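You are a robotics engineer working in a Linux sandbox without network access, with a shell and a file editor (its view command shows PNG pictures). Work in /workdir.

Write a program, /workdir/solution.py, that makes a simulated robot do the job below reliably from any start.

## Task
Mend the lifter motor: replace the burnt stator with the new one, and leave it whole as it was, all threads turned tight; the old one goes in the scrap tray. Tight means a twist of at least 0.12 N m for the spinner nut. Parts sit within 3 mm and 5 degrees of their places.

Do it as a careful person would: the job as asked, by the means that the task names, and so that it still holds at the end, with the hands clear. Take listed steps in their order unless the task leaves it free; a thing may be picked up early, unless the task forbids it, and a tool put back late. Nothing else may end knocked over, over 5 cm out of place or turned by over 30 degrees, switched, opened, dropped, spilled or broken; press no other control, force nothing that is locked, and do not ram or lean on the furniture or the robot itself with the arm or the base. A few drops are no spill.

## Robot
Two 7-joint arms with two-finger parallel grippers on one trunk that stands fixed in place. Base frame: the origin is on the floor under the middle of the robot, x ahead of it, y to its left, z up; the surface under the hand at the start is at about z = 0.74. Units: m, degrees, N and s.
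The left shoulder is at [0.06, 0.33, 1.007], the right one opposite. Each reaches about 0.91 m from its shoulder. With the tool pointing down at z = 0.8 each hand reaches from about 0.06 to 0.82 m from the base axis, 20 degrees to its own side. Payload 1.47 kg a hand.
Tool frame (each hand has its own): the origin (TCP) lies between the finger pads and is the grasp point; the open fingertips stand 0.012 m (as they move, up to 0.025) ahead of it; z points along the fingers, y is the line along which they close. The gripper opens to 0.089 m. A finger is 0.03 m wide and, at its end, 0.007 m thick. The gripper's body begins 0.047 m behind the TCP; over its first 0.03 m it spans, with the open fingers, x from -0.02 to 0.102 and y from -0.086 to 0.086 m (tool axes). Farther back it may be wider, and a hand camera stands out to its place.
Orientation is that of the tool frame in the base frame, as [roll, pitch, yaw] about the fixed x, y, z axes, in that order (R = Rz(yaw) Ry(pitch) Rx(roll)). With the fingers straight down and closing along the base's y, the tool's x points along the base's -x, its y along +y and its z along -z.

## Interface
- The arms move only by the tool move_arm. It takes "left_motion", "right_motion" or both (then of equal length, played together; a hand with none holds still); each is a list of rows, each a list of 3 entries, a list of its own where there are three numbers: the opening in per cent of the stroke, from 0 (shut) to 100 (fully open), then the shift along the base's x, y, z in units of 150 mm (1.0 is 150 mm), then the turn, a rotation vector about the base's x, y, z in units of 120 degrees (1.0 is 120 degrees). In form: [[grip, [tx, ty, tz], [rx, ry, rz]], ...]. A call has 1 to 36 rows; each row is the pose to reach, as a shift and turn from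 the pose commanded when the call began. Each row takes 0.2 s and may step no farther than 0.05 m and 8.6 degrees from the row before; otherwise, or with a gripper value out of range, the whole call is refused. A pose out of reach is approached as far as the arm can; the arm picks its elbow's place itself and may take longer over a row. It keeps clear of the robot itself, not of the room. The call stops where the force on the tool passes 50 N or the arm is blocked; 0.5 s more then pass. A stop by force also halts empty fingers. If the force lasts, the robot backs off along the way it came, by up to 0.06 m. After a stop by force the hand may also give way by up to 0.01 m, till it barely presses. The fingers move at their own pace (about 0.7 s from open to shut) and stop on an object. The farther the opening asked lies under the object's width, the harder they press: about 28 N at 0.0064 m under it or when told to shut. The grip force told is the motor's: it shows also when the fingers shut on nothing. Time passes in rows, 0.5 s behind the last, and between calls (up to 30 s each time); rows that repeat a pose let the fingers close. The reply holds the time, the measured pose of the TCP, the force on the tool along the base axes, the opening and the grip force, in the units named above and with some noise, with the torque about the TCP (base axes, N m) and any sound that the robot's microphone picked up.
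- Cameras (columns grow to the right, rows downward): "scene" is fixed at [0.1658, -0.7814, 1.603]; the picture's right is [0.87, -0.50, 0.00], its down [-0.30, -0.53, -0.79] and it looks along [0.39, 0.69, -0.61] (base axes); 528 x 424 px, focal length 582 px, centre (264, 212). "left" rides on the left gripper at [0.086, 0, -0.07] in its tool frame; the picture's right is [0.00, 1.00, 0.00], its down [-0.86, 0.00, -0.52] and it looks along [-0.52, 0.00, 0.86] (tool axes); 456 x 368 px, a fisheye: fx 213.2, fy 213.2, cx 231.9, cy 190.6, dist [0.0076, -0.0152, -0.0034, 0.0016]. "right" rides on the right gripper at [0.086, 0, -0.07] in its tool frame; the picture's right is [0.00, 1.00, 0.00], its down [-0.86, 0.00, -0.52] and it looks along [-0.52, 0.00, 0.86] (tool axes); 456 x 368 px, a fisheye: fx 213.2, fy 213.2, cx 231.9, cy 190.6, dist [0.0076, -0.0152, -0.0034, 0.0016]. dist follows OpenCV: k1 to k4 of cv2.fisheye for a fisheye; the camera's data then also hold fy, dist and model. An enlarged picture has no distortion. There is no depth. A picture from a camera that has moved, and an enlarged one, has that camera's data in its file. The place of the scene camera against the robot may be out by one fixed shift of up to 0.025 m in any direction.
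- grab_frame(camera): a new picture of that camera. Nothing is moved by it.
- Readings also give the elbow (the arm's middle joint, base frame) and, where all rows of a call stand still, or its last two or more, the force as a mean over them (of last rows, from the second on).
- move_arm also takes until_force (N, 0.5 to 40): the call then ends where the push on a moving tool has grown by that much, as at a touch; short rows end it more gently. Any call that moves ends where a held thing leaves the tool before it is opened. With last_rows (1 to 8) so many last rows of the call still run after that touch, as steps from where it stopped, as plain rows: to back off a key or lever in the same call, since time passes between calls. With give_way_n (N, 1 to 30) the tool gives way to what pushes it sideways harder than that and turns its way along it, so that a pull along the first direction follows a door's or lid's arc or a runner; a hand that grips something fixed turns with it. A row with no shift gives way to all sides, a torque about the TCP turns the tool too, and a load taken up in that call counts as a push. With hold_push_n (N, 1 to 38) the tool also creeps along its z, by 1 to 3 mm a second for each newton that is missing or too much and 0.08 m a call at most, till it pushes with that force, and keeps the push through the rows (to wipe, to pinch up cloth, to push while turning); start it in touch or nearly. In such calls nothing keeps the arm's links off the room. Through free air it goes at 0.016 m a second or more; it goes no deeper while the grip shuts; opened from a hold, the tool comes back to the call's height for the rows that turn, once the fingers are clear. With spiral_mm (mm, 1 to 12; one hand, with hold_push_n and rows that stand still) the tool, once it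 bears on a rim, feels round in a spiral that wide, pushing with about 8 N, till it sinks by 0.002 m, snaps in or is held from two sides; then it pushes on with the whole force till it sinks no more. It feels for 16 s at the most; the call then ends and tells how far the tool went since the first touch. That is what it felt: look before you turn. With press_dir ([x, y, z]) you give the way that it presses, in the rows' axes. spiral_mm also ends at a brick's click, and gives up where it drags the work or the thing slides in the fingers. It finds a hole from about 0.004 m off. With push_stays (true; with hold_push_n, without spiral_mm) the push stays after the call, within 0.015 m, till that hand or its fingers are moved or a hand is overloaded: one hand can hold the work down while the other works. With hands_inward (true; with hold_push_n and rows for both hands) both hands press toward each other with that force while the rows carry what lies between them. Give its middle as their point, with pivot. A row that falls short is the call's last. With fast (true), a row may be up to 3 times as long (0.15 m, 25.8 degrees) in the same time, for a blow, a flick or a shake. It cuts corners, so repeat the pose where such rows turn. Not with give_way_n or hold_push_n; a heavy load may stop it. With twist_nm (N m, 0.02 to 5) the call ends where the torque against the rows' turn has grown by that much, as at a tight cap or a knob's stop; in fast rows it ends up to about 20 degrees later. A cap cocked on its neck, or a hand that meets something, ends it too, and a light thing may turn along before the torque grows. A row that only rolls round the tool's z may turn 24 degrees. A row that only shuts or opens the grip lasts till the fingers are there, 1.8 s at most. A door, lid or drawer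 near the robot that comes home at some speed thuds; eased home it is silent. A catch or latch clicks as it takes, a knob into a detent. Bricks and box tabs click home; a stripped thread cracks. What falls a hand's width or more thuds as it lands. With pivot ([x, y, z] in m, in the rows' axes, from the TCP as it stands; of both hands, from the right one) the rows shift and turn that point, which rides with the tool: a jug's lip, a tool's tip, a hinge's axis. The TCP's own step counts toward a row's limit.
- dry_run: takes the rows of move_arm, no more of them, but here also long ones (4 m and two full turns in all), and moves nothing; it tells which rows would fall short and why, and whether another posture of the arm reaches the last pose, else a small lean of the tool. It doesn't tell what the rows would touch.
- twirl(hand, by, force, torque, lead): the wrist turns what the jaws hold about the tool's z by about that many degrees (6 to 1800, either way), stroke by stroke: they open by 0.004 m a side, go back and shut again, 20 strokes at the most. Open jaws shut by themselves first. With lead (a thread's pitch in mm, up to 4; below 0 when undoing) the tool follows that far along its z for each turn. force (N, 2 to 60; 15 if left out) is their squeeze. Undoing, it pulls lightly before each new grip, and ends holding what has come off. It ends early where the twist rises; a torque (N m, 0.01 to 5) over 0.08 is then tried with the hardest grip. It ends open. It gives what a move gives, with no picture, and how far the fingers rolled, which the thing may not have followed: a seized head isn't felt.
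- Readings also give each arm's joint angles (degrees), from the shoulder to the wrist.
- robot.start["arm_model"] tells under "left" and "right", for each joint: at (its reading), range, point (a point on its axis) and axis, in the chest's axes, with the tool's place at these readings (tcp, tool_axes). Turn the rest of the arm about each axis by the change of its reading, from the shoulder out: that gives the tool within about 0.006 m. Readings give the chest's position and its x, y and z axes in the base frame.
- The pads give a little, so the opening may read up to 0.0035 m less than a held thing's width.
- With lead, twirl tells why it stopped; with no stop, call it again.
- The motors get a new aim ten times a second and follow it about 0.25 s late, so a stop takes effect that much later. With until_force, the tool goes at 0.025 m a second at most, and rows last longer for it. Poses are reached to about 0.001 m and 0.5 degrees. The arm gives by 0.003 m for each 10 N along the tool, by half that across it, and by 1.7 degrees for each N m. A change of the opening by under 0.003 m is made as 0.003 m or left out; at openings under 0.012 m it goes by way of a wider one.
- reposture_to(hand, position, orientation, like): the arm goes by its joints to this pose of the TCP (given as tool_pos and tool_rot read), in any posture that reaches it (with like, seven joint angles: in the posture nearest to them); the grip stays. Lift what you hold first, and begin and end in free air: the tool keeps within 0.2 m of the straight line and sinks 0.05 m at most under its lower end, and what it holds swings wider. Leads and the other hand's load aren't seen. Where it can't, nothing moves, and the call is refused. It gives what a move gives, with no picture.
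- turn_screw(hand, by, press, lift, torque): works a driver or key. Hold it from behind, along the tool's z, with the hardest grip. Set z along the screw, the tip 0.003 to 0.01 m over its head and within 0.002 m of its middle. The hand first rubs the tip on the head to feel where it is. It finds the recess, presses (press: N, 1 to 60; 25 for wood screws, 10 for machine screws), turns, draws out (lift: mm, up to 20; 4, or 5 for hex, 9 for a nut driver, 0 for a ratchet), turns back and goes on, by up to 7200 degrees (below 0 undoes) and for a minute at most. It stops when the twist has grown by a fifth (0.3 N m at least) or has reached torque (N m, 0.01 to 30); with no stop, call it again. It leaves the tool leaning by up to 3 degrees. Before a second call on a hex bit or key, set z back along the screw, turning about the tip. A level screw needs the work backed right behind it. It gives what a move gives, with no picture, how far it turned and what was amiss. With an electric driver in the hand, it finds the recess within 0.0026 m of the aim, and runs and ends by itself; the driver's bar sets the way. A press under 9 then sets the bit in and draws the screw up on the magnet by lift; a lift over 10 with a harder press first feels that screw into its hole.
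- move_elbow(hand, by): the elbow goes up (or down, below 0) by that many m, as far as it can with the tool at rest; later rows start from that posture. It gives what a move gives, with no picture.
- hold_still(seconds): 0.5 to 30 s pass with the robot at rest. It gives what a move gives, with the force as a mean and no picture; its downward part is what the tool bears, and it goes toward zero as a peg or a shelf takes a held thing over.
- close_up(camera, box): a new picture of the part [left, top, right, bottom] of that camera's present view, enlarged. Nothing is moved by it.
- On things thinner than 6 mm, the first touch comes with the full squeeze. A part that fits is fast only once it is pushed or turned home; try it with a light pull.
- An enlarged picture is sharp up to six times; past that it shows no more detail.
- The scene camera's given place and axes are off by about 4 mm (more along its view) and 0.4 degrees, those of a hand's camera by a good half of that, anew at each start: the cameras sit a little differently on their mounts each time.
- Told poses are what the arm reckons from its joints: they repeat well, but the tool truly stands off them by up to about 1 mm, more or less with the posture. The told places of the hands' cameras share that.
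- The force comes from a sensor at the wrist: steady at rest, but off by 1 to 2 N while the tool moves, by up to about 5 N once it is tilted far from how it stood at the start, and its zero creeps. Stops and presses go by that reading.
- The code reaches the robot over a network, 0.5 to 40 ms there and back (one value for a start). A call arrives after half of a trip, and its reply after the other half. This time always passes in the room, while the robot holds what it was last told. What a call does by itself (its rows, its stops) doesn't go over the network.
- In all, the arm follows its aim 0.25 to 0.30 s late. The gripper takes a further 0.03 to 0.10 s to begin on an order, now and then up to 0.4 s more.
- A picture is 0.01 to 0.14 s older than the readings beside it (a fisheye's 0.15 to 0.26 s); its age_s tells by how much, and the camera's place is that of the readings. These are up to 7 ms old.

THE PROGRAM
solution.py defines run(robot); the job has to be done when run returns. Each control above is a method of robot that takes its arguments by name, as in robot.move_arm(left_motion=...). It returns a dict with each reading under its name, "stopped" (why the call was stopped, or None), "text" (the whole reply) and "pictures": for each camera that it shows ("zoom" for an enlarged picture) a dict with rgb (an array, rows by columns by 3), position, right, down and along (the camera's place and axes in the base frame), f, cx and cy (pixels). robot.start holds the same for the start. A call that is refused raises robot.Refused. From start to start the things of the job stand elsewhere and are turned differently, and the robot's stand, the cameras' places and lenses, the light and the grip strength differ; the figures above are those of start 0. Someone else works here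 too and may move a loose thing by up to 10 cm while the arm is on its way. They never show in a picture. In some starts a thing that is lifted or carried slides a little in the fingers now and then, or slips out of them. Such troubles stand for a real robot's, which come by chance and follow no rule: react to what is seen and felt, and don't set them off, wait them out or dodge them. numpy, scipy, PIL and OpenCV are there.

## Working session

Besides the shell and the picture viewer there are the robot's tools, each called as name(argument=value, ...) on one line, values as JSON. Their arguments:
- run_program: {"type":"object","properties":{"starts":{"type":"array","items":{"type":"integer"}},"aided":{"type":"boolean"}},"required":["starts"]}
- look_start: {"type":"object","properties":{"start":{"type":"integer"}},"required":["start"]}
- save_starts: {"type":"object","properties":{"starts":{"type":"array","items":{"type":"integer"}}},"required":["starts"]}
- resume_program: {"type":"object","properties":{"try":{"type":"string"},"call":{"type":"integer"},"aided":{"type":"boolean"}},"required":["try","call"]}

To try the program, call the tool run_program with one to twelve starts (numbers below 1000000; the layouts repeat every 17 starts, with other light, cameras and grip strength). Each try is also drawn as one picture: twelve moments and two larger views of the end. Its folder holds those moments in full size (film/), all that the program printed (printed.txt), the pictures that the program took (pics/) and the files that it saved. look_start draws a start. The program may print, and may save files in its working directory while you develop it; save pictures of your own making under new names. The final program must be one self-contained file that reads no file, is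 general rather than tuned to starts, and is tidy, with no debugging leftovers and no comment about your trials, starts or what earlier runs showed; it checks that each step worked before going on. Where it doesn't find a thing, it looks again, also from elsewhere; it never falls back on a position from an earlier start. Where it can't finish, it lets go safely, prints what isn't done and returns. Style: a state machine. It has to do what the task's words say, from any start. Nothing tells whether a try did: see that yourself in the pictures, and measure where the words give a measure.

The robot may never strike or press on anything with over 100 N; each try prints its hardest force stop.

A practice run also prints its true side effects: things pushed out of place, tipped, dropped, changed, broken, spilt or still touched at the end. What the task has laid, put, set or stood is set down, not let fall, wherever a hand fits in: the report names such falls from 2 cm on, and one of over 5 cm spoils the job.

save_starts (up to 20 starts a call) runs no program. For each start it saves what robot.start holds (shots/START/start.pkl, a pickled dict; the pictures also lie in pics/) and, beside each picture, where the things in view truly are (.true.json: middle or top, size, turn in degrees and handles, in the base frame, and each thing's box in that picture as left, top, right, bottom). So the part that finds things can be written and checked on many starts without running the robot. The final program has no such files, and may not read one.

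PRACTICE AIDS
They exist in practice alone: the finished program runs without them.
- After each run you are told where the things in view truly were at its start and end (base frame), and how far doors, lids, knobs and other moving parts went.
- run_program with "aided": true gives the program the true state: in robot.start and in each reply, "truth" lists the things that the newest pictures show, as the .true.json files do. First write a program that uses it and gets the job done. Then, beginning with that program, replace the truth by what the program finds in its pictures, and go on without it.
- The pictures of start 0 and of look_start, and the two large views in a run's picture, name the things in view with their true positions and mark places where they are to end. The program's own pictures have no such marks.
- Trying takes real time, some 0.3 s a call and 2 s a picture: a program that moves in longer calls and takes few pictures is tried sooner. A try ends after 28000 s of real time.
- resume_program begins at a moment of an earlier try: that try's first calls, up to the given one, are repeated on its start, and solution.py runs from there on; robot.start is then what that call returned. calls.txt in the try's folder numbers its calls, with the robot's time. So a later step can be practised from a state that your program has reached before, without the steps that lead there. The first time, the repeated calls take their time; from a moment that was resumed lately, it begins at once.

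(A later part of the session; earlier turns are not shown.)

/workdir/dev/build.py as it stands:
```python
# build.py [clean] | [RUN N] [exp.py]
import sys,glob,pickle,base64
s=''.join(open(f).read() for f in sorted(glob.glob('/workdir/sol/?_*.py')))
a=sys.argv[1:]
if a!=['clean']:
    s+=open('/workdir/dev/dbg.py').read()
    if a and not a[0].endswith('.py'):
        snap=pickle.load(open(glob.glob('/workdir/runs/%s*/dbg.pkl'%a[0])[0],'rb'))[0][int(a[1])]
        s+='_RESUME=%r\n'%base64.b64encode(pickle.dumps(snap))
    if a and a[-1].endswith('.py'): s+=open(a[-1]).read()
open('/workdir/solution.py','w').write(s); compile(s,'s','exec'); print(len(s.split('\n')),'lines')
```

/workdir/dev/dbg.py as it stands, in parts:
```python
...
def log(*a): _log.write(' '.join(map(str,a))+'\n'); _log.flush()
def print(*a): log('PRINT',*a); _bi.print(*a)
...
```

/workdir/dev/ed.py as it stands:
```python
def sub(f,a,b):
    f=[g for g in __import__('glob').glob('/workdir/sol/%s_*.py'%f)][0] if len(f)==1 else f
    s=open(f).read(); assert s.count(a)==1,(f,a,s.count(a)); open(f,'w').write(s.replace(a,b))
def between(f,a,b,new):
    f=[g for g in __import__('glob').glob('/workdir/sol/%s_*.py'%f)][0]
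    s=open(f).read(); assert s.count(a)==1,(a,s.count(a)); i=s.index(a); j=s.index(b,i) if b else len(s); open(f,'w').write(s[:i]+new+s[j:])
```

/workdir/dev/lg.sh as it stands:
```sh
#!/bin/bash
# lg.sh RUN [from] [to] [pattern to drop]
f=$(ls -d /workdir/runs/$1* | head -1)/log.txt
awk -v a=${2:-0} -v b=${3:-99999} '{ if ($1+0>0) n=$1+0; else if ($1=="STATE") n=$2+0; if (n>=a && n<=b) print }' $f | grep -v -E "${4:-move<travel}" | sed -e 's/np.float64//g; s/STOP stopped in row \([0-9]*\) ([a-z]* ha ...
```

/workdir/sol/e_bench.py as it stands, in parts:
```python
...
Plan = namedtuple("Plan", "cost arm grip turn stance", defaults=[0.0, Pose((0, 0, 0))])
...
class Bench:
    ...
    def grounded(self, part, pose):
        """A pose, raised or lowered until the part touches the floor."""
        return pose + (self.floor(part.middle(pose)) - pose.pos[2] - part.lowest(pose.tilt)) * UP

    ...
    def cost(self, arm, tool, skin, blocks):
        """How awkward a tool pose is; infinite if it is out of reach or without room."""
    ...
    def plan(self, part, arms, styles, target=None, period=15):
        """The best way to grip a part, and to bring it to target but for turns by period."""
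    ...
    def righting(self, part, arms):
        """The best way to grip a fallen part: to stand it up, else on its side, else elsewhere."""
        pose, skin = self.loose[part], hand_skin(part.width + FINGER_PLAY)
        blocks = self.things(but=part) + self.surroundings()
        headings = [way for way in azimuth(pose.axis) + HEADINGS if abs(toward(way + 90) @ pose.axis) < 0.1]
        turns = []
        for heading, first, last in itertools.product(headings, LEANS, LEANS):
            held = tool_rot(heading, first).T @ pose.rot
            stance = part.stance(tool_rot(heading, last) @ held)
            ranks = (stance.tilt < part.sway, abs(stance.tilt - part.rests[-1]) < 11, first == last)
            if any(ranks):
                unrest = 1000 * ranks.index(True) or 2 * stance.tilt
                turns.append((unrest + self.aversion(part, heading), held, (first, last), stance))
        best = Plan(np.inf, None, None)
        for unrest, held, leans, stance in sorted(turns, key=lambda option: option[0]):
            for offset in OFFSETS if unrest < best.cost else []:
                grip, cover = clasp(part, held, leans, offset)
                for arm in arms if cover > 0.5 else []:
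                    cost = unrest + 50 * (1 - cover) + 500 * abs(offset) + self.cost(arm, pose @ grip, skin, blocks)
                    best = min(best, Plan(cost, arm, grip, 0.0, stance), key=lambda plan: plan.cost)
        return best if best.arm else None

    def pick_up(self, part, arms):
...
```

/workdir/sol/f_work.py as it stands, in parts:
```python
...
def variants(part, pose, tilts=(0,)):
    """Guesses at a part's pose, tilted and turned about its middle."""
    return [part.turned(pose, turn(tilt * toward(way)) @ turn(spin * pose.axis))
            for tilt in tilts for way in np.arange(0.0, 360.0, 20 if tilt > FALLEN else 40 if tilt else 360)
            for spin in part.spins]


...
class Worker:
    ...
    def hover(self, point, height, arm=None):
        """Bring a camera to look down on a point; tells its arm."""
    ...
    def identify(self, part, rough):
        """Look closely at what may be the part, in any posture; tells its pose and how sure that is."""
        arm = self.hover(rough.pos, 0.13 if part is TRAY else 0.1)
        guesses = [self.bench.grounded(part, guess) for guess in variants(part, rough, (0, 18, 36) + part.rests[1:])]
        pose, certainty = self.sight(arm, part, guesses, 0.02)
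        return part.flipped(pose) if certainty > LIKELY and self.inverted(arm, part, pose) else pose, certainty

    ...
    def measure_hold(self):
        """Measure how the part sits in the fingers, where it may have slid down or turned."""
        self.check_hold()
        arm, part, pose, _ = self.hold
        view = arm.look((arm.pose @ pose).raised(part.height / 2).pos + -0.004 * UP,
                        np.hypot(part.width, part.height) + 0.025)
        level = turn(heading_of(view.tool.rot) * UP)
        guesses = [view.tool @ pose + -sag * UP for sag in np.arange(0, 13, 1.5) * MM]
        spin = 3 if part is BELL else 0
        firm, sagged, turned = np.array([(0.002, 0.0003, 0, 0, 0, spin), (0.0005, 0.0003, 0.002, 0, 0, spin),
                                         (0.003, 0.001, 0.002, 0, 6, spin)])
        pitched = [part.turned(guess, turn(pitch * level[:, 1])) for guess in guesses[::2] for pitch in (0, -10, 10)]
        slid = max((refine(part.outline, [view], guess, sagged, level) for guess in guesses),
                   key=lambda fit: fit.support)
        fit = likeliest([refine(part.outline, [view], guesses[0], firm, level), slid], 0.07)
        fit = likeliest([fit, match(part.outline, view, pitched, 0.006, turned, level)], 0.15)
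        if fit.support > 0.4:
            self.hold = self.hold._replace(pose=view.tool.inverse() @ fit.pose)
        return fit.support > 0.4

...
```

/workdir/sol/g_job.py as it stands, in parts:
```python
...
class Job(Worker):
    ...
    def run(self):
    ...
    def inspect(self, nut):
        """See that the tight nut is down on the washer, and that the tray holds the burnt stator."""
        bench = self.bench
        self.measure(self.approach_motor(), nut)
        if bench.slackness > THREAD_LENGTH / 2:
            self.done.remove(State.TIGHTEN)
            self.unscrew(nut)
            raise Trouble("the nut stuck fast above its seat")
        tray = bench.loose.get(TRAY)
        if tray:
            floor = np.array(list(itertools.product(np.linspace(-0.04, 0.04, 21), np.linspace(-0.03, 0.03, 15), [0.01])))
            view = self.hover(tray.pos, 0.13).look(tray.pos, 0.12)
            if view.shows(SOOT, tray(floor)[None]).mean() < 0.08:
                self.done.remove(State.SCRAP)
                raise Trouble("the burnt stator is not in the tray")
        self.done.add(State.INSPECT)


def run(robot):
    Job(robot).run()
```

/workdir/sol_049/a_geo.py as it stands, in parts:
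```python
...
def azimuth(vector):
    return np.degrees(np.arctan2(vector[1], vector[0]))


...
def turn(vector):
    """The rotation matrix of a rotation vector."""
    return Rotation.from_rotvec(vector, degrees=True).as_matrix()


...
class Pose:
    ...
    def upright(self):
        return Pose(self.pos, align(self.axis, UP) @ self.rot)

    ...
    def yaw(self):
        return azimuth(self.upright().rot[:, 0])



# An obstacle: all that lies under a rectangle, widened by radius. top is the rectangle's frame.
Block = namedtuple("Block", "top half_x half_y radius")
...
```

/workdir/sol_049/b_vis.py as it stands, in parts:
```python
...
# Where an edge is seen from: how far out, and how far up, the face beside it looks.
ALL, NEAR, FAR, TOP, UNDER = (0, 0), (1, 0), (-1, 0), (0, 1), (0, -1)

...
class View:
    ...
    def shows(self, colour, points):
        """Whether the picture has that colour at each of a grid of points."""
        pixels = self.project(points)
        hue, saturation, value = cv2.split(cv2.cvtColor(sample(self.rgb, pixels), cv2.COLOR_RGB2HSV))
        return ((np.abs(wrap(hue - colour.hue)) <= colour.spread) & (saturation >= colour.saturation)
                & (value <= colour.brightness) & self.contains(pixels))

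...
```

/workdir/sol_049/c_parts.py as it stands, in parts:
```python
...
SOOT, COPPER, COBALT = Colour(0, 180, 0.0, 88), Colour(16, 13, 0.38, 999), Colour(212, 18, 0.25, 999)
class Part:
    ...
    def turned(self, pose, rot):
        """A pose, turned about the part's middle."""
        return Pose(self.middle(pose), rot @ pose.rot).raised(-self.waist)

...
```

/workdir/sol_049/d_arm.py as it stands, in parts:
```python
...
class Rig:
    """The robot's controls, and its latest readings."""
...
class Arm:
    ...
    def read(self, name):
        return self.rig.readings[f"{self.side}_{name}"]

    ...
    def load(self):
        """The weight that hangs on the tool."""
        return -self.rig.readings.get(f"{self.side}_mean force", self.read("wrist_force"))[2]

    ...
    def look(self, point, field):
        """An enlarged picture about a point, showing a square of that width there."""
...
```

```bash
cd /workdir && cat > /tmp/e.py <<'E'
exec(open('dev/ed.py').read())
sub('b','ALL, NEAR, FAR, TOP, UNDER = (0, 0), (1, 0), (-1, 0), (0, 1), (0, -1)','ALL, NEAR, FAR, TOP = (0, 0), (1, 0), (-1, 0), (0, 1)')
sub('e','''                    cost = unrest + 50 * (1 - cover) + 500 * abs(offset) + self.cost(arm, pose @ grip, skin, blocks)
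                    best = min(best, Plan(cost, arm, grip, 0.0, stance), key=lambda plan: plan.cost)
''','''                    cost = unrest + 50 * (1 - cover) + 500 * abs(offset)
                    cost += self.cost(arm, pose @ grip, skin, blocks)
                    best = min(best, Plan(cost, arm, grip, 0.0, stance), key=lambda plan: plan.cost)
''')
sub('f','''        guesses = [self.bench.grounded(part, guess) for guess in variants(part, rough, (0, 18, 36) + part.rests[1:])]
''','''        tilts = (0, 18, 36) + part.rests[1:]
        guesses = [self.bench.grounded(part, guess) for guess in variants(part, rough, tilts)]
''')
sub('f','''        pitched = [part.turned(guess, turn(pitch * level[:, 1])) for guess in guesses[::2] for pitch in (0, -10, 10)]
''','''        pitched = [part.turned(guess, turn(pitch * level[:, 1]))
                   for guess in guesses[::2] for pitch in (0, -10, 10)]
''')
sub('g','''            floor = np.array(list(itertools.product(np.linspace(-0.04, 0.04, 21), np.linspace(-0.03, 0.03, 15), [0.01])))
            view = self.hover(tray.pos, 0.13).look(tray.pos, 0.12)
            if view.shows(SOOT, tray(floor)[None]).mean() < 0.08:
''','''            floor = itertools.product(np.linspace(-0.04, 0.04, 21), np.linspace(-0.03, 0.03, 15), [0.01])
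            view = self.hover(tray.pos, 0.13).look(tray.pos, 0.12)
            if view.shows(SOOT, tray(list(floor))[None]).mean() < 0.08:
''')
sub('a','''        return azimuth(self.upright().rot[:, 0])



''','''        return azimuth(self.upright().rot[:, 0])


''')
E
python /tmp/e.py && python dev/build.py
```

```text
1957 lines
```

run_program(starts=[500,501,502,503,504,505,506,507,508,509,510,511])

```text
start 500: the program ran to its end; ended at 777 s after 285 calls; force stops 0; side effects: none; picture: runs/051_start500/film.png
truly, at the start (base frame, m): new stator middle [0.745, -0.095, 0.761], turned -43.0 degrees; lifter propeller middle [0.69, 0.08, 0.808], turned -90.0 degrees; propeller washer middle [0.69, 0.08, 0.816], turned -90.0 degrees; motor bell middle [0.69, 0.08, 0.804], turned -90.0 degrees; spinner nut middle [0.69, 0.08, 0.832], turned -90.0 degrees; scrap tray top [0.784, 0.05, 0.758], turned 30.0 degrees; motor boom middle [0.69, 0.146, 0.774], turned -90.0 degrees; motor repair board middle [0.69, 0.08, 0.755], turned -90.0 degrees; orange crew t-shirt middle [0.449, -0.5, 0.77], its own corners (two of the hem, then the upper outer ends) [[0.371, -0.479, 0.742], [0.437, -0.529, 0.745], [0.436, -0.586, 0.741], [0.393, -0.411, 0.741]], the middle of its top edge [0.547, -0.525, 0.749], 18% lying open
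truly, at the end (base frame, m): new stator middle [0.69, 0.081, 0.785], turned -30.0 degrees; lifter propeller middle [0.69, 0.081, 0.808], turned -90.0 degrees; propeller washer middle [0.69, 0.081, 0.816], turned -83.0 degrees; motor bell middle [0.69, 0.081, 0.804], turned -90.0 degrees; spinner nut middle [0.69, 0.081, 0.832], turned 35.0 degrees; burnt stator middle [0.786, 0.05, 0.765], turned -120.0 degrees; scrap tray top [0.784, 0.05, 0.758], turned 30.0 degrees; orange crew t-shirt middle [0.449, -0.5, 0.77], its own corners (two of the hem, then the upper outer ends) [[0.371, -0.479, 0.742], [0.437, -0.529, 0.745], [0.436, -0.586, 0.741], [0.393, -0.411, 0.741]], the middle of its top edge [0.547, -0.525, 0.749], 18% lying open; motor boom middle [0.69, 0.146, 0.774], turned -90.0 degrees; motor repair board middle [0.69, 0.08, 0.755], turned -90.0 degrees; video plug middle [0.503, 0.708, 0.746], turned 90.0 degrees
The motor is mended, and the burnt stator lies in the scrap tray.

start 501: the program ran to its end; ended at 777 s after 285 calls; force stops 0; side effects: none; picture: runs/051_start501/film.png
truly, at the start (base frame, m): new stator middle [0.605, 0.034, 0.761], turned -66.0 degrees; lifter propeller middle [0.64, 0.18, 0.808], turned -90.0 degrees; propeller washer middle [0.64, 0.18, 0.816], turned -90.0 degrees; motor bell middle [0.64, 0.18, 0.804], turned -90.0 degrees; spinner nut middle [0.64, 0.18, 0.832], turned -90.0 degrees; scrap tray top [0.713, 0.096, 0.758], turned 170.0 degrees; motor boom middle [0.64, 0.246, 0.774], turned -90.0 degrees; motor repair board middle [0.64, 0.18, 0.755], turned -90.0 degrees; scrap tray middle [0.713, 0.096, 0.766], turned 170.0 degrees; orange crew t-shirt middle [0.398, -0.4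, 0.77], its own corners (two of the hem, then the upper outer ends) [[0.321, -0.379, 0.742], [0.387, -0.429, 0.745], [0.386, -0.486, 0.741], [0.343, -0.311, 0.741]], the middle of its top edge [0.497, -0.425, 0.749], 18% lying open
truly, at the end (base frame, m): new stator middle [0.64, 0.181, 0.785], turned -60.0 degrees; lifter propeller middle [0.64, 0.181, 0.808], turned -89.0 degrees; propeller washer middle [0.64, 0.18, 0.816], turned -83.0 degrees; motor bell middle [0.64, 0.181, 0.804], turned -90.0 degrees; spinner nut middle [0.64, 0.181, 0.832], turned 8.0 degrees; burnt stator middle [0.713, 0.097, 0.765], turned -174.0 degrees; scrap tray top [0.713, 0.096, 0.758], turned 170.0 degrees; orange crew t-shirt middle [0.398, -0.4, 0.77], its own corners (two of the hem, then the upper outer ends) [[0.321, -0.379, 0.742], [0.387, -0.429, 0.745], [0.386, -0.486, 0.741], [0.343, -0.311, 0.741]], the middle of its top edge [0.497, -0.425, 0.749], 18% lying open; motor boom middle [0.64, 0.246, 0.774], turned -90.0 degrees; motor repair board middle [0.64, 0.18, 0.755], turned -90.0 degrees; scrap tray middle [0.713, 0.096, 0.766], turned 170.0 degrees
Setback while trying to fit the new stator: the left arm stopped in row 5 (left hand): the held thing left the tool; the commanded pose is now the measured one.
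The motor is mended, and the burnt stator lies in the scrap tray.

start 502: the program ran to its end; ended at 868 s after 324 calls; force stops 0; side effects: none; picture: runs/051_start502/film.png
truly, at the start (base frame, m): new stator middle [0.689, -0.152, 0.747], turned 95.0 degrees; lifter propeller middle [0.64, 0.08, 0.808], turned -90.0 degrees; propeller washer middle [0.64, 0.08, 0.816], turned -90.0 degrees; motor bell middle [0.64, 0.08, 0.804], turned -90.0 degrees; spinner nut middle [0.64, 0.08, 0.832], turned -90.0 degrees; scrap tray top [0.728, 0.124, 0.758], turned 179.0 degrees; motor boom middle [0.64, 0.146, 0.774], turned -90.0 degrees; motor repair board middle [0.64, 0.08, 0.755], turned -90.0 degrees; scrap tray middle [0.728, 0.124, 0.766], turned 179.0 degrees
truly, at the end (base frame, m): new stator middle [0.64, 0.08, 0.785], turned 29.0 degrees; lifter propeller middle [0.641, 0.08, 0.808], turned -87.0 degrees; propeller washer middle [0.64, 0.08, 0.816], turned -98.0 degrees; motor bell middle [0.64, 0.08, 0.804], turned -149.0 degrees; spinner nut middle [0.64, 0.08, 0.832], turned -56.0 degrees; burnt stator middle [0.729, 0.122, 0.765], turned -166.0 degrees; scrap tray top [0.728, 0.123, 0.758], turned 179.0 degrees; orange crew t-shirt middle [0.398, -0.5, 0.77], its own corners (two of the hem, then the upper outer ends) [[0.321, -0.479, 0.742], [0.387, -0.529, 0.745], [0.386, -0.586, 0.741], [0.343, -0.411, 0.741]], the middle of its top edge [0.497, -0.525, 0.749], 18% lying open; motor boom middle [0.64, 0.146, 0.774], turned -90.0 degrees; motor repair board middle [0.64, 0.08, 0.755], turned -90.0 degrees; scrap tray middle [0.728, 0.123, 0.766], turned 179.0 degrees; video plug middle [0.454, 0.708, 0.746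], turned 90.0 degrees
Setback while trying to fit the bell: the bell is no longer where it was.
The motor is mended, and the burnt stator lies in the scrap tray.

start 503: the program ran to its end; ended at 790 s after 286 calls; force stops 0; side effects: none; picture: runs/051_start503/film.png
truly, at the start (base frame, m): new stator middle [0.664, -0.051, 0.761], turned 103.0 degrees; lifter propeller middle [0.69, 0.08, 0.808], turned -90.0 degrees; propeller washer middle [0.69, 0.08, 0.816], turned -90.0 degrees; motor bell middle [0.69, 0.08, 0.804], turned -90.0 degrees; spinner nut middle [0.69, 0.08, 0.832], turned -90.0 degrees; scrap tray top [0.781, 0.115, 0.758], turned -143.0 degrees; motor boom middle [0.69, 0.146, 0.774], turned -90.0 degrees
truly, at the end (base frame, m): new stator middle [0.691, 0.081, 0.785], turned 120.0 degrees; lifter propeller middle [0.691, 0.081, 0.808], turned -90.0 degrees; propeller washer middle [0.69, 0.081, 0.816], turned -128.0 degrees; motor bell middle [0.69, 0.08, 0.804], turned -90.0 degrees; spinner nut middle [0.69, 0.08, 0.832], turned -113.0 degrees; burnt stator middle [0.783, 0.114, 0.765], turned -112.0 degrees; scrap tray top [0.782, 0.115, 0.758], turned -143.0 degrees; orange crew t-shirt middle [0.449, -0.5, 0.77], its own corners (two of the hem, then the upper outer ends) [[0.371, -0.479, 0.742], [0.437, -0.529, 0.745], [0.436, -0.586, 0.741], [0.393, -0.411, 0.741]], the middle of its top edge [0.547, -0.525, 0.749], 18% lying open; motor boom middle [0.69, 0.146, 0.774], turned -90.0 degrees; video plug middle [0.503, 0.708, 0.746], turned 90.0 degrees; motor repair board middle [0.69, 0.08, 0.755], turned -90.0 degrees
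Setback while trying to fit the washer: the washer is no longer where it was.
The motor is mended, and the burnt stator lies in the scrap tray.

start 504: the program ran to its end; ended at 777 s after 290 calls; force stops 0; side effects: none; picture: runs/051_start504/film.png
truly, at the start (base frame, m): new stator middle [0.715, 0.163, 0.761], turned -23.0 degrees; lifter propeller middle [0.64, 0.18, 0.808], turned -90.0 degrees; propeller washer middle [0.64, 0.18, 0.816], turned -90.0 degrees; motor bell middle [0.64, 0.18, 0.804], turned -90.0 degrees; spinner nut middle [0.64, 0.18, 0.832], turned -90.0 degrees; scrap tray top [0.677, -0.037, 0.756], turned 179.0 degrees; motor boom middle [0.64, 0.245, 0.774], turned -90.0 degrees; motor repair board middle [0.64, 0.18, 0.755], turned -90.0 degrees; scrap tray middle [0.677, -0.04, 0.763], turned 179.0 degrees
truly, at the end (base frame, m): new stator middle [0.641, 0.181, 0.785], turned -59.0 degrees; lifter propeller middle [0.641, 0.181, 0.808], turned -89.0 degrees; propeller washer middle [0.641, 0.18, 0.816], turned -84.0 degrees; motor bell middle [0.641, 0.18, 0.804], turned -90.0 degrees; spinner nut middle [0.641, 0.18, 0.832], turned -63.0 degrees; burnt stator middle [0.677, -0.057, 0.757], turned 136.0 degrees; scrap tray top [0.677, -0.04, 0.755], turned 180.0 degrees; orange crew t-shirt middle [0.398, -0.4, 0.77], its own corners (two of the hem, then the upper outer ends) [[0.321, -0.379, 0.742], [0.387, -0.429, 0.745], [0.386, -0.486, 0.741], [0.343, -0.311, 0.741]], the middle of its top edge [0.497, -0.425, 0.749], 18% lying open; motor boom middle [0.641, 0.246, 0.774], turned -90.0 degrees; motor repair board middle [0.641, 0.18, 0.755], turned -90.0 degrees; scrap tray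 middle [0.677, -0.043, 0.762], turned 180.0 degrees
The motor is mended, and the burnt stator lies in the scrap tray.

start 505: the program ran to its end; ended at 882 s after 336 calls; force stops 0; side effects: none; picture: runs/051_start505/film.png
truly, at the start (base frame, m): new stator middle [0.737, 0.085, 0.761], turned 35.0 degrees; lifter propeller middle [0.64, 0.13, 0.808], turned -90.0 degrees; propeller washer middle [0.64, 0.13, 0.816], turned -90.0 degrees; motor bell middle [0.64, 0.13, 0.804], turned -90.0 degrees; spinner nut middle [0.64, 0.13, 0.832], turned -90.0 degrees; scrap tray top [0.644, -0.097, 0.754], turned -176.0 degrees; scrap tray middle [0.644, -0.099, 0.761], turned -176.0 degrees; motor repair board middle [0.64, 0.13, 0.755], turned -90.0 degrees; motor boom middle [0.64, 0.196, 0.774], turned -90.0 degrees
truly, at the end (base frame, m): new stator middle [0.641, 0.131, 0.785], turned 61.0 degrees; lifter propeller middle [0.641, 0.13, 0.808], turned -88.0 degrees; propeller washer middle [0.641, 0.13, 0.816], turned -82.0 degrees; motor bell middle [0.64, 0.131, 0.804], turned -90.0 degrees; spinner nut middle [0.64, 0.131, 0.832], turned -32.0 degrees; burnt stator middle [0.644, -0.105, 0.759], turned 137.0 degrees; scrap tray top [0.644, -0.1, 0.753], turned -178.0 degrees; orange crew t-shirt middle [0.399, -0.45, 0.77], its own corners (two of the hem, then the upper outer ends) [[0.321, -0.429, 0.742], [0.387, -0.479, 0.745], [0.386, -0.536, 0.741], [0.343, -0.361, 0.741]], the middle of its top edge [0.497, -0.475, 0.749], 18% lying open; motor boom middle [0.64, 0.196, 0.774], turned -90.0 degrees; motor repair board middle [0.64, 0.13, 0.755], turned -90.0 degrees; scrap tray middle [0.644, -0.102, 0.761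], turned -178.0 degrees
Setback while trying to fit the propeller: the propeller is no longer where it was.
The motor is mended, and the burnt stator lies in the scrap tray.

start 506: the program ran to its end; ended at 824 s after 299 calls; force stops 0; side effects: none; picture: runs/051_start506/film.png
truly, at the start (base frame, m): new stator middle [0.682, -0.141, 0.755], turned 50.0 degrees; lifter propeller middle [0.69, 0.08, 0.808], turned -90.0 degrees; propeller washer middle [0.69, 0.08, 0.816], turned -90.0 degrees; motor bell middle [0.69, 0.08, 0.804], turned -90.0 degrees; spinner nut middle [0.69, 0.08, 0.832], turned -90.0 degrees; scrap tray top [0.769, -0.013, 0.758], turned 41.0 degrees; motor boom middle [0.69, 0.146, 0.774], turned -90.0 degrees; orange crew t-shirt middle [0.449, -0.5, 0.77], its own corners (two of the hem, then the upper outer ends) [[0.371, -0.479, 0.742], [0.437, -0.529, 0.745], [0.436, -0.586, 0.741], [0.393, -0.411, 0.741]], the middle of its top edge [0.547, -0.525, 0.749], 18% lying open; motor repair board middle [0.69, 0.08, 0.755], turned -90.0 degrees
truly, at the end (base frame, m): new stator middle [0.691, 0.081, 0.785], turned -179.0 degrees; lifter propeller middle [0.69, 0.081, 0.808], turned -87.0 degrees; propeller washer middle [0.69, 0.08, 0.816], turned -81.0 degrees; motor bell middle [0.69, 0.081, 0.804], turned -90.0 degrees; spinner nut middle [0.69, 0.081, 0.832], turned -96.0 degrees; burnt stator middle [0.771, -0.013, 0.765], turned -109.0 degrees; scrap tray top [0.769, -0.013, 0.758], turned 41.0 degrees; orange crew t-shirt middle [0.449, -0.5, 0.77], its own corners (two of the hem, then the upper outer ends) [[0.371, -0.479, 0.742], [0.437, -0.529, 0.745], [0.436, -0.586, 0.741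], [0.393, -0.411, 0.741]], the middle of its top edge [0.547, -0.525, 0.749], 18% lying open; motor boom middle [0.69, 0.146, 0.774], turned -90.0 degrees; motor repair board middle [0.69, 0.08, 0.755], turned -90.0 degrees; video plug middle [0.503, 0.708, 0.746], turned 90.0 degrees
Setback while trying to unscrew the spinner nut: the left arm stopped in row 9 (left hand): the held thing left the tool; the commanded pose is now the measured one.
The motor is mended, and the burnt stator lies in the scrap tray.

start 507: the program ran to its end; ended at 783 s after 276 calls; force stops 0; side effects: none; picture: runs/051_start507/film.png
truly, at the start (base frame, m): new stator middle [0.777, 0.205, 0.761], turned -26.0 degrees; lifter propeller middle [0.69, 0.18, 0.808], turned -90.0 degrees; propeller washer middle [0.69, 0.18, 0.816], turned -90.0 degrees; motor bell middle [0.69, 0.18, 0.804], turned -90.0 degrees; spinner nut middle [0.69, 0.18, 0.832], turned -90.0 degrees; scrap tray top [0.703, 0.013, 0.758], turned 84.0 degrees; orange crew t-shirt middle [0.448, -0.4, 0.77], its own corners (two of the hem, then the upper outer ends) [[0.371, -0.379, 0.742], [0.437, -0.429, 0.745], [0.436, -0.486, 0.741], [0.393, -0.311, 0.741]], the middle of its top edge [0.547, -0.425, 0.749], 18% lying open
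truly, at the end (base frame, m): new stator middle [0.69, 0.18, 0.785], turned -30.0 degrees; lifter propeller middle [0.691, 0.18, 0.808], turned -90.0 degrees; propeller washer middle [0.69, 0.18, 0.816], turned -83.0 degrees; motor bell middle [0.69, 0.18, 0.804], turned -89.0 degrees; spinner nut middle [0.69, 0.18, 0.832], turned 20.0 degrees; burnt stator middle [0.704, 0.013, 0.765], turned -81.0 degrees; scrap tray top [0.703, 0.013, 0.758], turned 84.0 degrees; orange crew t-shirt middle [0.448, -0.4, 0.77], its own corners (two of the hem, then the upper outer ends) [[0.371, -0.379, 0.742], [0.437, -0.429, 0.745], [0.436, -0.486, 0.741], [0.393, -0.311, 0.741]], the middle of its top edge [0.547, -0.425, 0.749], 18% lying open; motor boom middle [0.69, 0.246, 0.774], turned -90.0 degrees; motor repair board middle [0.69, 0.18, 0.755], turned -90.0 degrees
The motor is mended, and the burnt stator lies in the scrap tray.

start 508: the program ran to its end; ended at 788 s after 296 calls; force stops 0; side effects: none; picture: runs/051_start508/film.png
truly, at the start (base frame, m): new stator middle [0.596, -0.008, 0.761], turned -161.0 degrees; lifter propeller middle [0.64, 0.08, 0.808], turned -90.0 degrees; propeller washer middle [0.64, 0.08, 0.816], turned -90.0 degrees; motor bell middle [0.64, 0.08, 0.804], turned -90.0 degrees; spinner nut middle [0.64, 0.08, 0.832], turned -90.0 degrees; scrap tray top [0.598, -0.117, 0.758], turned 8.0 degrees; motor boom middle [0.64, 0.146, 0.774], turned -90.0 degrees; motor repair board middle [0.64, 0.08, 0.755], turned -90.0 degrees; scrap tray middle [0.598, -0.117, 0.766], turned 8.0 degrees
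truly, at the end (base frame, m): new stator middle [0.641, 0.081, 0.785], turned -150.0 degrees; lifter propeller middle [0.64, 0.08, 0.808], turned 88.0 degrees; propeller washer middle [0.64, 0.081, 0.816], turned -97.0 degrees; motor bell middle [0.641, 0.081, 0.804], turned -90.0 degrees; spinner nut middle [0.641, 0.081, 0.832], turned -99.0 degrees; burnt stator middle [0.599, -0.117, 0.765], turned -142.0 degrees; scrap tray top [0.599, -0.117, 0.758], turned 8.0 degrees; orange crew t-shirt middle [0.399, -0.5, 0.77], its own corners (two of the hem, then the upper outer ends) [[0.321, -0.479, 0.742], [0.387, -0.529, 0.745], [0.386, -0.586, 0.741], [0.343, -0.411, 0.741]], the middle of its top edge [0.497, -0.525, 0.749], 18% lying open; motor boom middle [0.64, 0.146, 0.774], turned -90.0 degrees; scrap tray middle [0.599, -0.117, 0.766], turned 8.0 degrees; motor repair board middle [0.641, 0.08, 0.755], turned -90.0 degrees; video plug middle [0.453, 0.708, 0.746], turned 90.0 degrees
Setback while trying to fit the propeller: the left arm stopped in row 4 (left hand): the held thing left the tool; the commanded pose is now the measured one.
The motor is mended, and the burnt stator lies in the scrap tray.

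start 509: the program ran to its end; ended at 799 s after 307 calls; force stops 0; side effects: none; picture: runs/051_start509/film.png
truly, at the start (base frame, m): new stator middle [0.641, 0.005, 0.761], turned -170.0 degrees; lifter propeller middle [0.64, 0.13, 0.808], turned -90.0 degrees; propeller washer middle [0.64, 0.13, 0.816], turned -90.0 degrees; motor bell middle [0.64, 0.13, 0.804], turned -90.0 degrees; spinner nut middle [0.64, 0.13, 0.832], turned -90.0 degrees; scrap tray top [0.734, -0.065, 0.758], turned -19.0 degrees; motor boom middle [0.64, 0.196, 0.774], turned -90.0 degrees; motor repair board middle [0.64, 0.13, 0.755], turned -90.0 degrees; orange crew t-shirt middle [0.399, -0.45, 0.77], its own corners (two of the hem, then the upper outer ends) [[0.321, -0.429, 0.742], [0.387, -0.479, 0.745], [0.386, -0.536, 0.741], [0.343, -0.361, 0.741]], the middle of its top edge [0.497, -0.475, 0.749], 18% lying open; scrap tray middle [0.734, -0.065, 0.766], turned -19.0 degrees
truly, at the end (base frame, m): lifter propeller middle [0.641, 0.131, 0.808], turned -89.0 degrees; propeller washer middle [0.641, 0.131, 0.816], turned -79.0 degrees; motor bell middle [0.64, 0.13, 0.804], turned -90.0 degrees; spinner nut middle [0.64, 0.13, 0.832], turned 0.0 degrees; burnt stator middle [0.734, -0.064, 0.765], turned -49.0 degrees; scrap tray top [0.734, -0.065, 0.758], turned -19.0 degrees; orange crew t-shirt middle [0.399, -0.45, 0.77], its own corners (two of the hem, then the upper outer ends) [[0.321, -0.429, 0.742], [0.387, -0.479, 0.745], [0.386, -0.536, 0.741], [0.343, -0.361, 0.741]], the middle of its top edge [0.497, -0.475, 0.749], 18% lying open; motor boom middle [0.64, 0.196, 0.774], turned -90.0 degrees; motor repair board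 middle [0.64, 0.13, 0.755], turned -90.0 degrees
Setback while trying to fit the spinner nut: it sits badly in the fingers.
The motor is mended, and the burnt stator lies in the scrap tray.

start 510: the program ran to its end; ended at 788 s after 294 calls; force stops 0; side effects: none; picture: runs/051_start510/film.png
truly, at the start (base frame, m): new stator middle [0.596, -0.175, 0.761], turned 148.0 degrees; lifter propeller middle [0.64, 0.03, 0.808], turned -90.0 degrees; motor bell middle [0.64, 0.03, 0.804], turned -90.0 degrees; spinner nut middle [0.64, 0.03, 0.832], turned -90.0 degrees; scrap tray top [0.704, -0.086, 0.758], turned 122.0 degrees; motor boom middle [0.64, 0.096, 0.774], turned -90.0 degrees; motor repair board middle [0.64, 0.03, 0.755], turned -90.0 degrees; scrap tray middle [0.704, -0.086, 0.766], turned 122.0 degrees
truly, at the end (base frame, m): new stator middle [0.641, 0.03, 0.785], turned 180.0 degrees; lifter propeller middle [0.641, 0.03, 0.808], turned -90.0 degrees; propeller washer middle [0.64, 0.03, 0.816], turned -94.0 degrees; motor bell middle [0.641, 0.03, 0.804], turned -90.0 degrees; spinner nut middle [0.641, 0.03, 0.832], turned -131.0 degrees; burnt stator middle [0.705, -0.085, 0.765], turned -87.0 degrees; scrap tray top [0.704, -0.086, 0.758], turned 122.0 degrees; orange crew t-shirt middle [0.399, -0.55, 0.77], its own corners (two of the hem, then the upper outer ends) [[0.321, -0.529, 0.742], [0.387, -0.579, 0.745], [0.386, -0.636, 0.741], [0.343, -0.461, 0.741]], the middle of its top edge [0.497, -0.575, 0.749], 18% lying open; motor boom middle [0.64, 0.096, 0.774], turned -90.0 degrees; video plug middle [0.453, 0.658, 0.746], turned 90.0 degrees; scrap tray middle [0.704, -0.086, 0.766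], turned 122.0 degrees; motor repair board middle [0.64, 0.03, 0.755], turned -90.0 degrees
The motor is mended, and the burnt stator lies in the scrap tray.

start 511: the program ran to its end; ended at 806 s after 302 calls; force stops 0; side effects: none; picture: runs/051_start511/film.png
truly, at the start (base frame, m): new stator middle [0.708, 0.103, 0.761], turned 44.0 degrees; lifter propeller middle [0.74, 0.18, 0.808], turned -90.0 degrees; motor bell middle [0.74, 0.18, 0.804], turned -90.0 degrees; spinner nut middle [0.74, 0.18, 0.832], turned -90.0 degrees; scrap tray top [0.751, -0.054, 0.754], turned -57.0 degrees; orange crew t-shirt middle [0.498, -0.4, 0.77], its own corners (two of the hem, then the upper outer ends) [[0.421, -0.379, 0.742], [0.487, -0.429, 0.745], [0.486, -0.486, 0.741], [0.443, -0.311, 0.741]], the middle of its top edge [0.597, -0.425, 0.749], 18% lying open; scrap tray middle [0.751, -0.056, 0.762], turned -57.0 degrees
truly, at the end (base frame, m): lifter propeller middle [0.741, 0.18, 0.808], turned -90.0 degrees; motor bell middle [0.74, 0.18, 0.804], turned -90.0 degrees; spinner nut middle [0.74, 0.18, 0.832], turned -100.0 degrees; burnt stator middle [0.752, -0.058, 0.76], turned -88.0 degrees; scrap tray top [0.751, -0.056, 0.754], turned -58.0 degrees; orange crew t-shirt middle [0.498, -0.4, 0.77], its own corners (two of the hem, then the upper outer ends) [[0.421, -0.379, 0.742], [0.487, -0.429, 0.745], [0.486, -0.486, 0.741], [0.443, -0.311, 0.741]], the middle of its top edge [0.597, -0.425, 0.749], 18% lying open; motor boom middle [0.74, 0.245, 0.774], turned -90.0 degrees; motor repair board middle [0.74, 0.18, 0.755], turned -90.0 degrees
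The motor is mended, and the burnt stator lies in the scrap tray.
```

```bash
cd /workdir; for d in runs/051_start5*; do echo "$(basename $d) py=$(python - <<E
import pickle
S=pickle.load(open('$d/dbg.pkl','rb'))[0]; k=max(S); s=S[k]
import numpy as np
m=np.degrees(np.arctan2(s['motor'][1][1,0],s['motor'][1][0,0]))
print('%.1f motor %.1f now %.1f'%(s['py'],m,s['yaws']['propeller']))
E
) $(grep -c FOUND $d/log.txt) founds; $(grep 'SEAT propeller' $d/log.txt | cut -c7-60 | tr '\n' '|')"; done
```

```text
051_start500 py=88.4 motor 0.3 now 88.3 3 founds; SEAT propeller True mounted 0.64 rise 0.0 yaw 88.3 tru|
051_start501 py=88.7 motor -0.1 now 89.0 3 founds; SEAT propeller True mounted 0.62 rise 1.2 yaw 89.0 tru|
051_start502 py=88.6 motor 0.0 now 91.7 3 founds; SEAT propeller True mounted 0.62 rise 1.5 yaw 97.4 tru|SEAT propeller True mounted 0.65 rise 0.5 yaw 91.7 tru|
051_start503 py=88.7 motor 0.1 now 87.9 3 founds; SEAT propeller True mounted 0.65 rise -0.2 yaw 87.9 tr|
051_start504 py=88.7 motor 0.0 now 88.8 5 founds; EAT propeller False not 0.21 rise -1.8 yaw 88.6 true N|SEAT propeller True mounted 0.62 rise 0.9 yaw 88.8 tru|
051_start505 py=88.6 motor 0.5 now 90.1 5 founds; SEAT propeller False not 0.22 rise 10.4 yaw 88.6 true |SEAT propeller False not 0.36 rise -1.3 yaw 88.6 true |SEAT propeller False not 0.24 rise 2.5 yaw 88.6 true N|SEAT propeller True mounted 0.69 rise 2.2 yaw 90.1 tru|
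051_start506 py=88.5 motor 0.0 now 88.6 3 founds; SEAT propeller True mounted 0.60 rise 0.6 yaw 88.6 tru|
051_start507 py=88.8 motor 0.1 now 88.7 2 founds; SEAT propeller True mounted 0.66 rise 0.1 yaw 88.7 tru|
051_start508 py=86.0 motor 0.2 now 86.4 3 founds; SEAT propeller False not 0.28 rise -0.8 yaw 86.0 true |SEAT propeller True mounted 0.68 rise -0.5 yaw 86.4 tr|
051_start509 py=89.4 motor 0.1 now 89.7 5 founds; EAT propeller False not 0.24 rise -1.1 yaw 88.6 true N|SEAT propeller True mounted 0.61 rise 1.1 yaw 89.7 tru|
051_start510 py=88.5 motor -0.0 now 88.6 3 founds; SEAT propeller True mounted 0.65 rise 0.1 yaw 88.6 tru|
051_start511 py=88.1 motor -0.2 now 89.0 8 founds; EAT propeller False not 0.33 rise -1.5 yaw 86.4 true N|SEAT propeller False not 0.35 rise -0.9 yaw 86.4 true |SEAT propeller False not 0.20 rise 3.1 yaw 86.4 true N|SEAT propeller True mounted 0.60 rise 0.1 yaw 89.0 tru|
```

View /workdir/runs/051_start509/film.png

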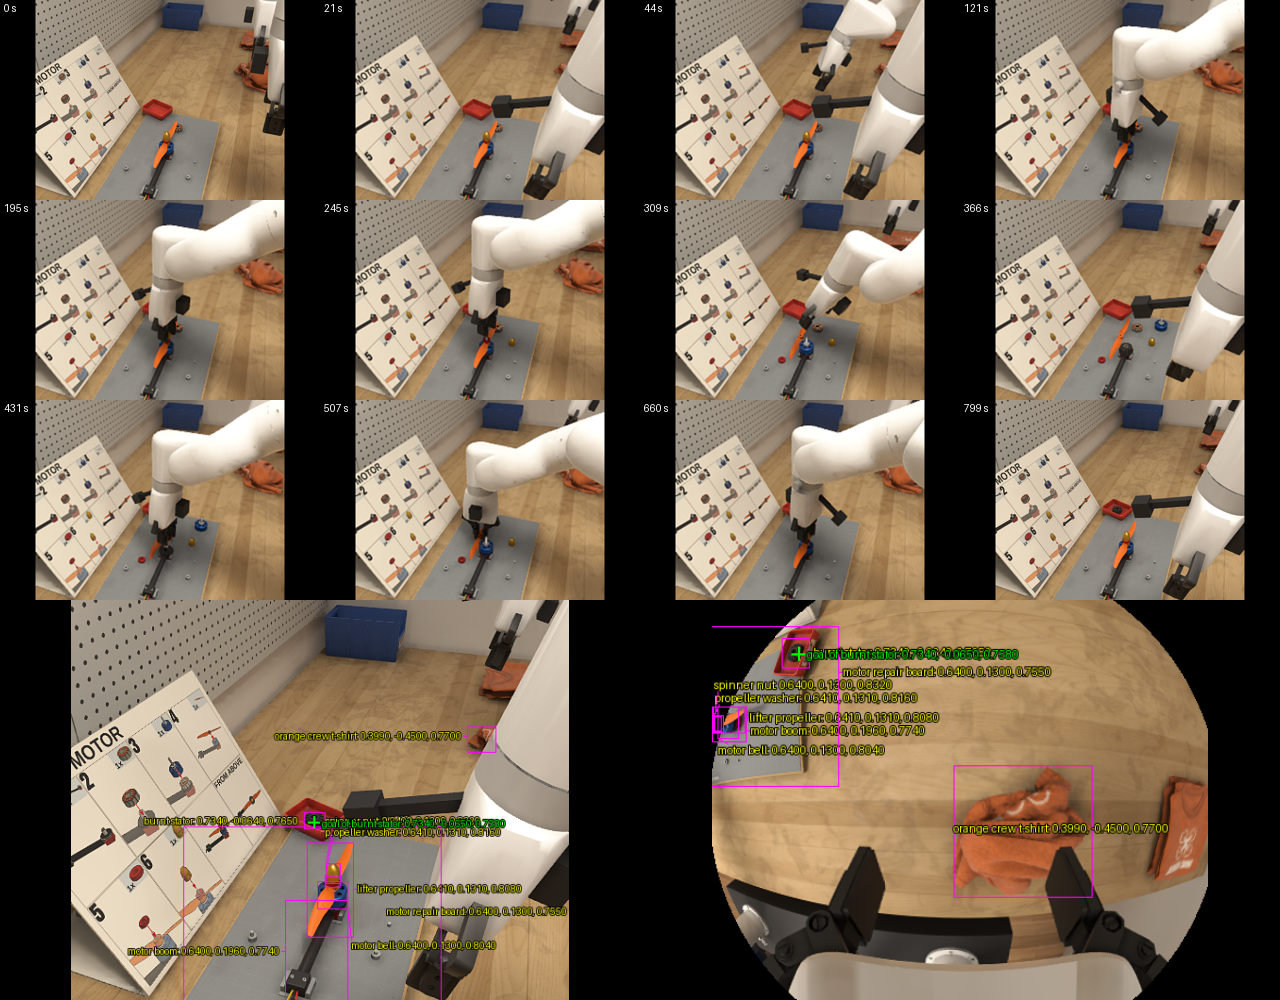

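```bash
cd /workdir && grep -E "^STATE" runs/051_start506/log.txt | tail -7; cat > dev/x_pyaw.py <<'E'
def _EXPERIMENT(j):
    c=Rig.call; last=[None]
    def cc(self,control,**kw):
        r=c(self,control,**kw); o=_T.get('lifter propeller'); b=_T.get('motor bell')
        if o and (o['yaw'],b and b['yaw'])!=last[0]: last[0]=(o['yaw'],b and b['yaw']); log('PYAW',_N[0],control,last[0],o['centre'])
        return r
    Rig.call=cc
    j.run()
E
n=$(grep -E "^STATE.*FIT propeller" runs/051_start506/log.txt | head -1 | awk '{print $2}'); echo $n; python dev/build.py 051_start506 $n dev/x_pyaw.py
```

```text
STATE 184 SNAP bell t 479.9
STATE 193 FIT propeller t 496.4
STATE 216 FIT washer t 533.4
STATE 235 RIGHT spinner nut t 565.0
STATE 254 FIT spinner nut t 606.8
STATE 275 TIGHTEN spinner nut t 687.6
STATE 292 INSPECT spinner nut t 812.0
193
1966 lines
```

resume_program(try="051_start506", call=193, aided=true)

```text
start 506: the program ran to its end; ended at 825 s after 109 calls; force stops 0; side effects: none; picture: runs/052_start506/film.png
truly, at the start (base frame, m): new stator middle [0.682, -0.141, 0.755], turned 50.0 degrees; lifter propeller middle [0.69, 0.08, 0.808], turned -90.0 degrees; propeller washer middle [0.69, 0.08, 0.816], turned -90.0 degrees; motor bell middle [0.69, 0.08, 0.804], turned -90.0 degrees; spinner nut middle [0.69, 0.08, 0.832], turned -90.0 degrees; scrap tray top [0.769, -0.013, 0.758], turned 41.0 degrees; motor boom middle [0.69, 0.146, 0.774], turned -90.0 degrees; orange crew t-shirt middle [0.449, -0.5, 0.77], its own corners (two of the hem, then the upper outer ends) [[0.371, -0.479, 0.742], [0.437, -0.529, 0.745], [0.436, -0.586, 0.741], [0.393, -0.411, 0.741]], the middle of its top edge [0.547, -0.525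, 0.749], 18% lying open; motor repair board middle [0.69, 0.08, 0.755], turned -90.0 degrees
truly, at the end (base frame, m): new stator middle [0.69, 0.08, 0.785], turned -179.0 degrees; lifter propeller middle [0.691, 0.08, 0.808], turned -92.0 degrees; propeller washer middle [0.69, 0.08, 0.816], turned -82.0 degrees; motor bell middle [0.69, 0.08, 0.804], turned -90.0 degrees; spinner nut middle [0.69, 0.08, 0.832], turned -97.0 degrees; burnt stator middle [0.771, -0.013, 0.765], turned -109.0 degrees; scrap tray top [0.769, -0.013, 0.758], turned 41.0 degrees; orange crew t-shirt middle [0.449, -0.5, 0.77], its own corners (two of the hem, then the upper outer ends) [[0.371, -0.479, 0.742], [0.437, -0.529, 0.745], [0.436, -0.586, 0.741], [0.393, -0.411, 0.741]], the middle of its top edge [0.547, -0.525, 0.749], 18% lying open; motor boom middle [0.69, 0.146, 0.774], turned -90.0 degrees; motor repair board middle [0.69, 0.08, 0.755], turned -90.0 degrees; video plug middle [0.503, 0.708, 0.746], turned 90.0 degrees
The motor is mended, and the burnt stator lies in the scrap tray.
```

```bash
cd /workdir && grep -E "^PYAW|^STATE|SEAT" runs/052_start506/log.txt | cut -c1-120
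```

```text
PYAW 194 close_up (-89.0, -90.0) [0.65, 0.029, 0.759]
STATE 194 FIT propeller t 496.4
PYAW 205 move_arm (-90.0, -90.0) [0.652, 0.102, 0.848]
  215 SEAT propeller True mounted 0.63 rise 0.3 yaw 88.2 true [0.803, 0.813]
STATE 217 FIT washer t 533.1
PYAW 232 move_arm (-93.0, -90.0) [0.691, 0.08, 0.808]
  235 SEAT washer True mounted 0.66 rise 0.1 yaw 0.0 true [0.813, 0.819]
STATE 237 RIGHT spinner nut t 566.1
STATE 257 FIT spinner nut t 607.2
PYAW 272 move_arm (-92.0, -90.0) [0.692, 0.079, 0.808]
PYAW 273 twirl (-93.0, -90.0) [0.691, 0.08, 0.808]
  276 SEAT spinner nut True mounted 0.98 rise 3.9 yaw -150.0 true [0.823, 0.848]
STATE 278 TIGHTEN spinner nut t 687.5
  281 SEAT spinner nut True mounted 0.94 rise 4.7 yaw -150.0 true [0.823, 0.848]
  289 SEAT spinner nut True mounted 0.97 rise 1.4 yaw -150.0 true [0.82, 0.845]
PYAW 292 twirl (-92.0, -90.0) [0.691, 0.08, 0.808]
STATE 295 INSPECT spinner nut t 812.6
  298 SEAT spinner nut True mounted 0.97 rise 0.7 yaw -150.0 true [0.819, 0.844]
```

```bash
cd /workdir && W=200 dev/lg.sh 052_start506 226 235 xxxx; grep -h -E "PLAN washer" runs/051_start5*/log.txt | grep -v " 0.0)" | head; for d in runs/051_start5*; do n=$(grep -E "^STATE.*FIT washer" $d/log.txt | tail -1 | awk '{print $2}'); W=150 dev/lg.sh $(basename $d) $n $((n+18)) | grep -E "feel<slide_on"; done
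```

```text
 226 cc<move<lift L 6 [0.5996, 0.2001, 0.8702] [179.8, -0.1, -14.8] J7 1.2 E1.26 F [-0.3, 0.69, 0.48] g 0.0211 
 227 cc<move<travel L 6 [0.682, 0.1225, 0.8702] [179.8, -0.2, -14.8] J7 6.8 E1.19 F [0.03, 0.41, 0.26] g 0.0211 
 228 FIT measure_motor bell 0.60 [0.6908 0.0791 0.7809] tilt 0.1 yaw 0.1 moved [-0.3 0.5 -0.2] err [-0.3 -0.9 -0.1] tt 0 yaw -90.0
 229 cc<move<slide_on L 5 [0.6907, 0.0786, 0.8692] [179.8, -0.1, -14.8] J7 9.9 E1.16 F [-0.08, 0.28, 0.45] g 0.0211 
 230 FIT measure_hold washer 0.69 [0.6898 0.0787 0.8442] tilt 0.2 yaw 0.2 moved [-0.6 0.2 0.6] err [-0.2 -0.3 -0.8] tt 2 yaw -74.0
 HOLD washer True 0.63/0.71* 0.71*/0.69 shift [-0.3 -0.1 -0.9] turn 0.0 err [ 0.4 -0.3 -0.9] tt 2
 231 cc<move<slide_on L 4 [0.6909, 0.0794, 0.8547] [179.8, -0.1, -14.8] J7 9.9 E1.16 F [-0.15, 0.54, 0.21] g 0.0211 
 232 cc<feel<slide_on L 28 [0.6917, 0.0785, 0.8375] [179.8, -0.1, -14.8] J7 10.0 E1.15 F [0.0, 0.3, 0.3] g 0.0204 {'uf': 7} TOUCH21
PYAW 232 move_arm (-93.0, -90.0) [0.691, 0.08, 0.808]
 233 cc<grip<release L 4 [0.6908, 0.0789, 0.8375] [179.8, -0.1, -14.8] J7 10.0 E1.15 F [-0.15, 0.33, 0.36] g 0.0316 
 234 cc<move<fit L 4 [0.6906, 0.0786, 0.8701] [179.8, -0.1, -14.8] J7 9.9 E1.16 F [-0.34, 0.47, 0.68] g 0.0316 
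 235 SEAT washer True mounted 0.66 rise 0.1 yaw 0.0 true [0.813, 0.819]
 RIGHTING spinner nut (81, 'left', 'head', -7, 'lean', 60, 'to tilt', 18)
 state 235 REVIEW spinner nut t 563.7
  PLAN washer (6.0, 'left', 'head', -75, 'lean', 0, 'off', 0, 'turn', 30.0)
  PLAN washer (6.0, 'left', 'head', -75, 'lean', 0, 'off', 0, 'turn', 30.0)
 236 feel<slide_on<fit L 28 [0.6914, 0.0798, 0.8387] [179.8, 0.4, -15.0] J7 10.2 E1.15 F [-0.2, 0.0, 0.2] g 0.0203 {'uf': 7} TOUCH22
 238 feel<slide_on<fit L 28 [0.642, 0.1804, 0.8385] [179.9, 0.0, -14.9] J7 22.4 E1.19 F [-0.1, -0.5, 0.7] g 0.0205 {'uf': 7} TOUCH21
 276 feel<slide_on<fit L 28 [0.6412, 0.0798, 0.8376] [-179.9, -0.1, -30.1] J7 0.9 E1.20 F [-0.4, 0.2, 0.6] g 0.0204 {'uf': 7} TOUCH21
 240 feel<slide_on<fit L 28 [0.6905, 0.0791, 0.8378] [180.0, 0.2, 45.1] J7 66.0 E1.15 F [-0.4, -0.3, 0.9] g 0.0216 {'uf': 7} TOUCH21
 240 feel<slide_on<fit L 28 [0.6431, 0.1791, 0.8387] [179.5, -0.3, -15.1] J7 -2.6 E1.22 F [-0.3, -0.2, -0.3] g 0.0205 {'uf': 7} TOUCH21
 277 feel<slide_on<fit L 28 [0.6415, 0.1296, 0.8492] [-180.0, 0.0, -14.7] J7 28.5 E1.17 F [0.5, 0.6, -0.6] g 0.0203 {'uf': 7} TOUCH9
 230 feel<slide_on<fit L 28 [0.6922, 0.0788, 0.8379] [179.9, 0.1, -14.9] J7 9.8 E1.15 F [-0.3, 0.3, 0.7] g 0.0204 {'uf': 7} TOUCH21
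 228 feel<slide_on<fit L 28 [0.6914, 0.1799, 0.8385] [-179.9, 0.2, -14.8] J7 -6.4 E1.18 F [0.0, 0.0, 1.1] g 0.0205 {'uf': 7} TOUCH20
 246 feel<slide_on<fit L 28 [0.6416, 0.0794, 0.8385] [-179.9, -0.1, -30.1] J7 17.7 E1.15 F [-0.1, 0.4, -0.2] g 0.0204 {'uf': 7} TOUCH20
 236 feel<slide_on<fit L 28 [0.642, 0.1308, 0.838] [180.0, 0.0, -30.0] J7 -11.4 E1.22 F [-0.9, -0.4, 0.5] g 0.0216 {'uf': 7} TOUCH20
 235 feel<slide_on<fit L 28 [0.6416, 0.0287, 0.8514] [-180.0, 0.1, -29.8] J7 -2.8 E1.18 F [-0.1, -0.5, 1.6] g 0.0203 {'uf': 7} TOUCH11
 252 feel<slide_on<fit L 28 [0.7416, 0.1785, 0.8378] [179.8, 0.2, -15.1] J7 0.0 E1.12 F [0.3, -0.4, 1.0] g 0.0204 {'uf': 7} TOUCH21
```

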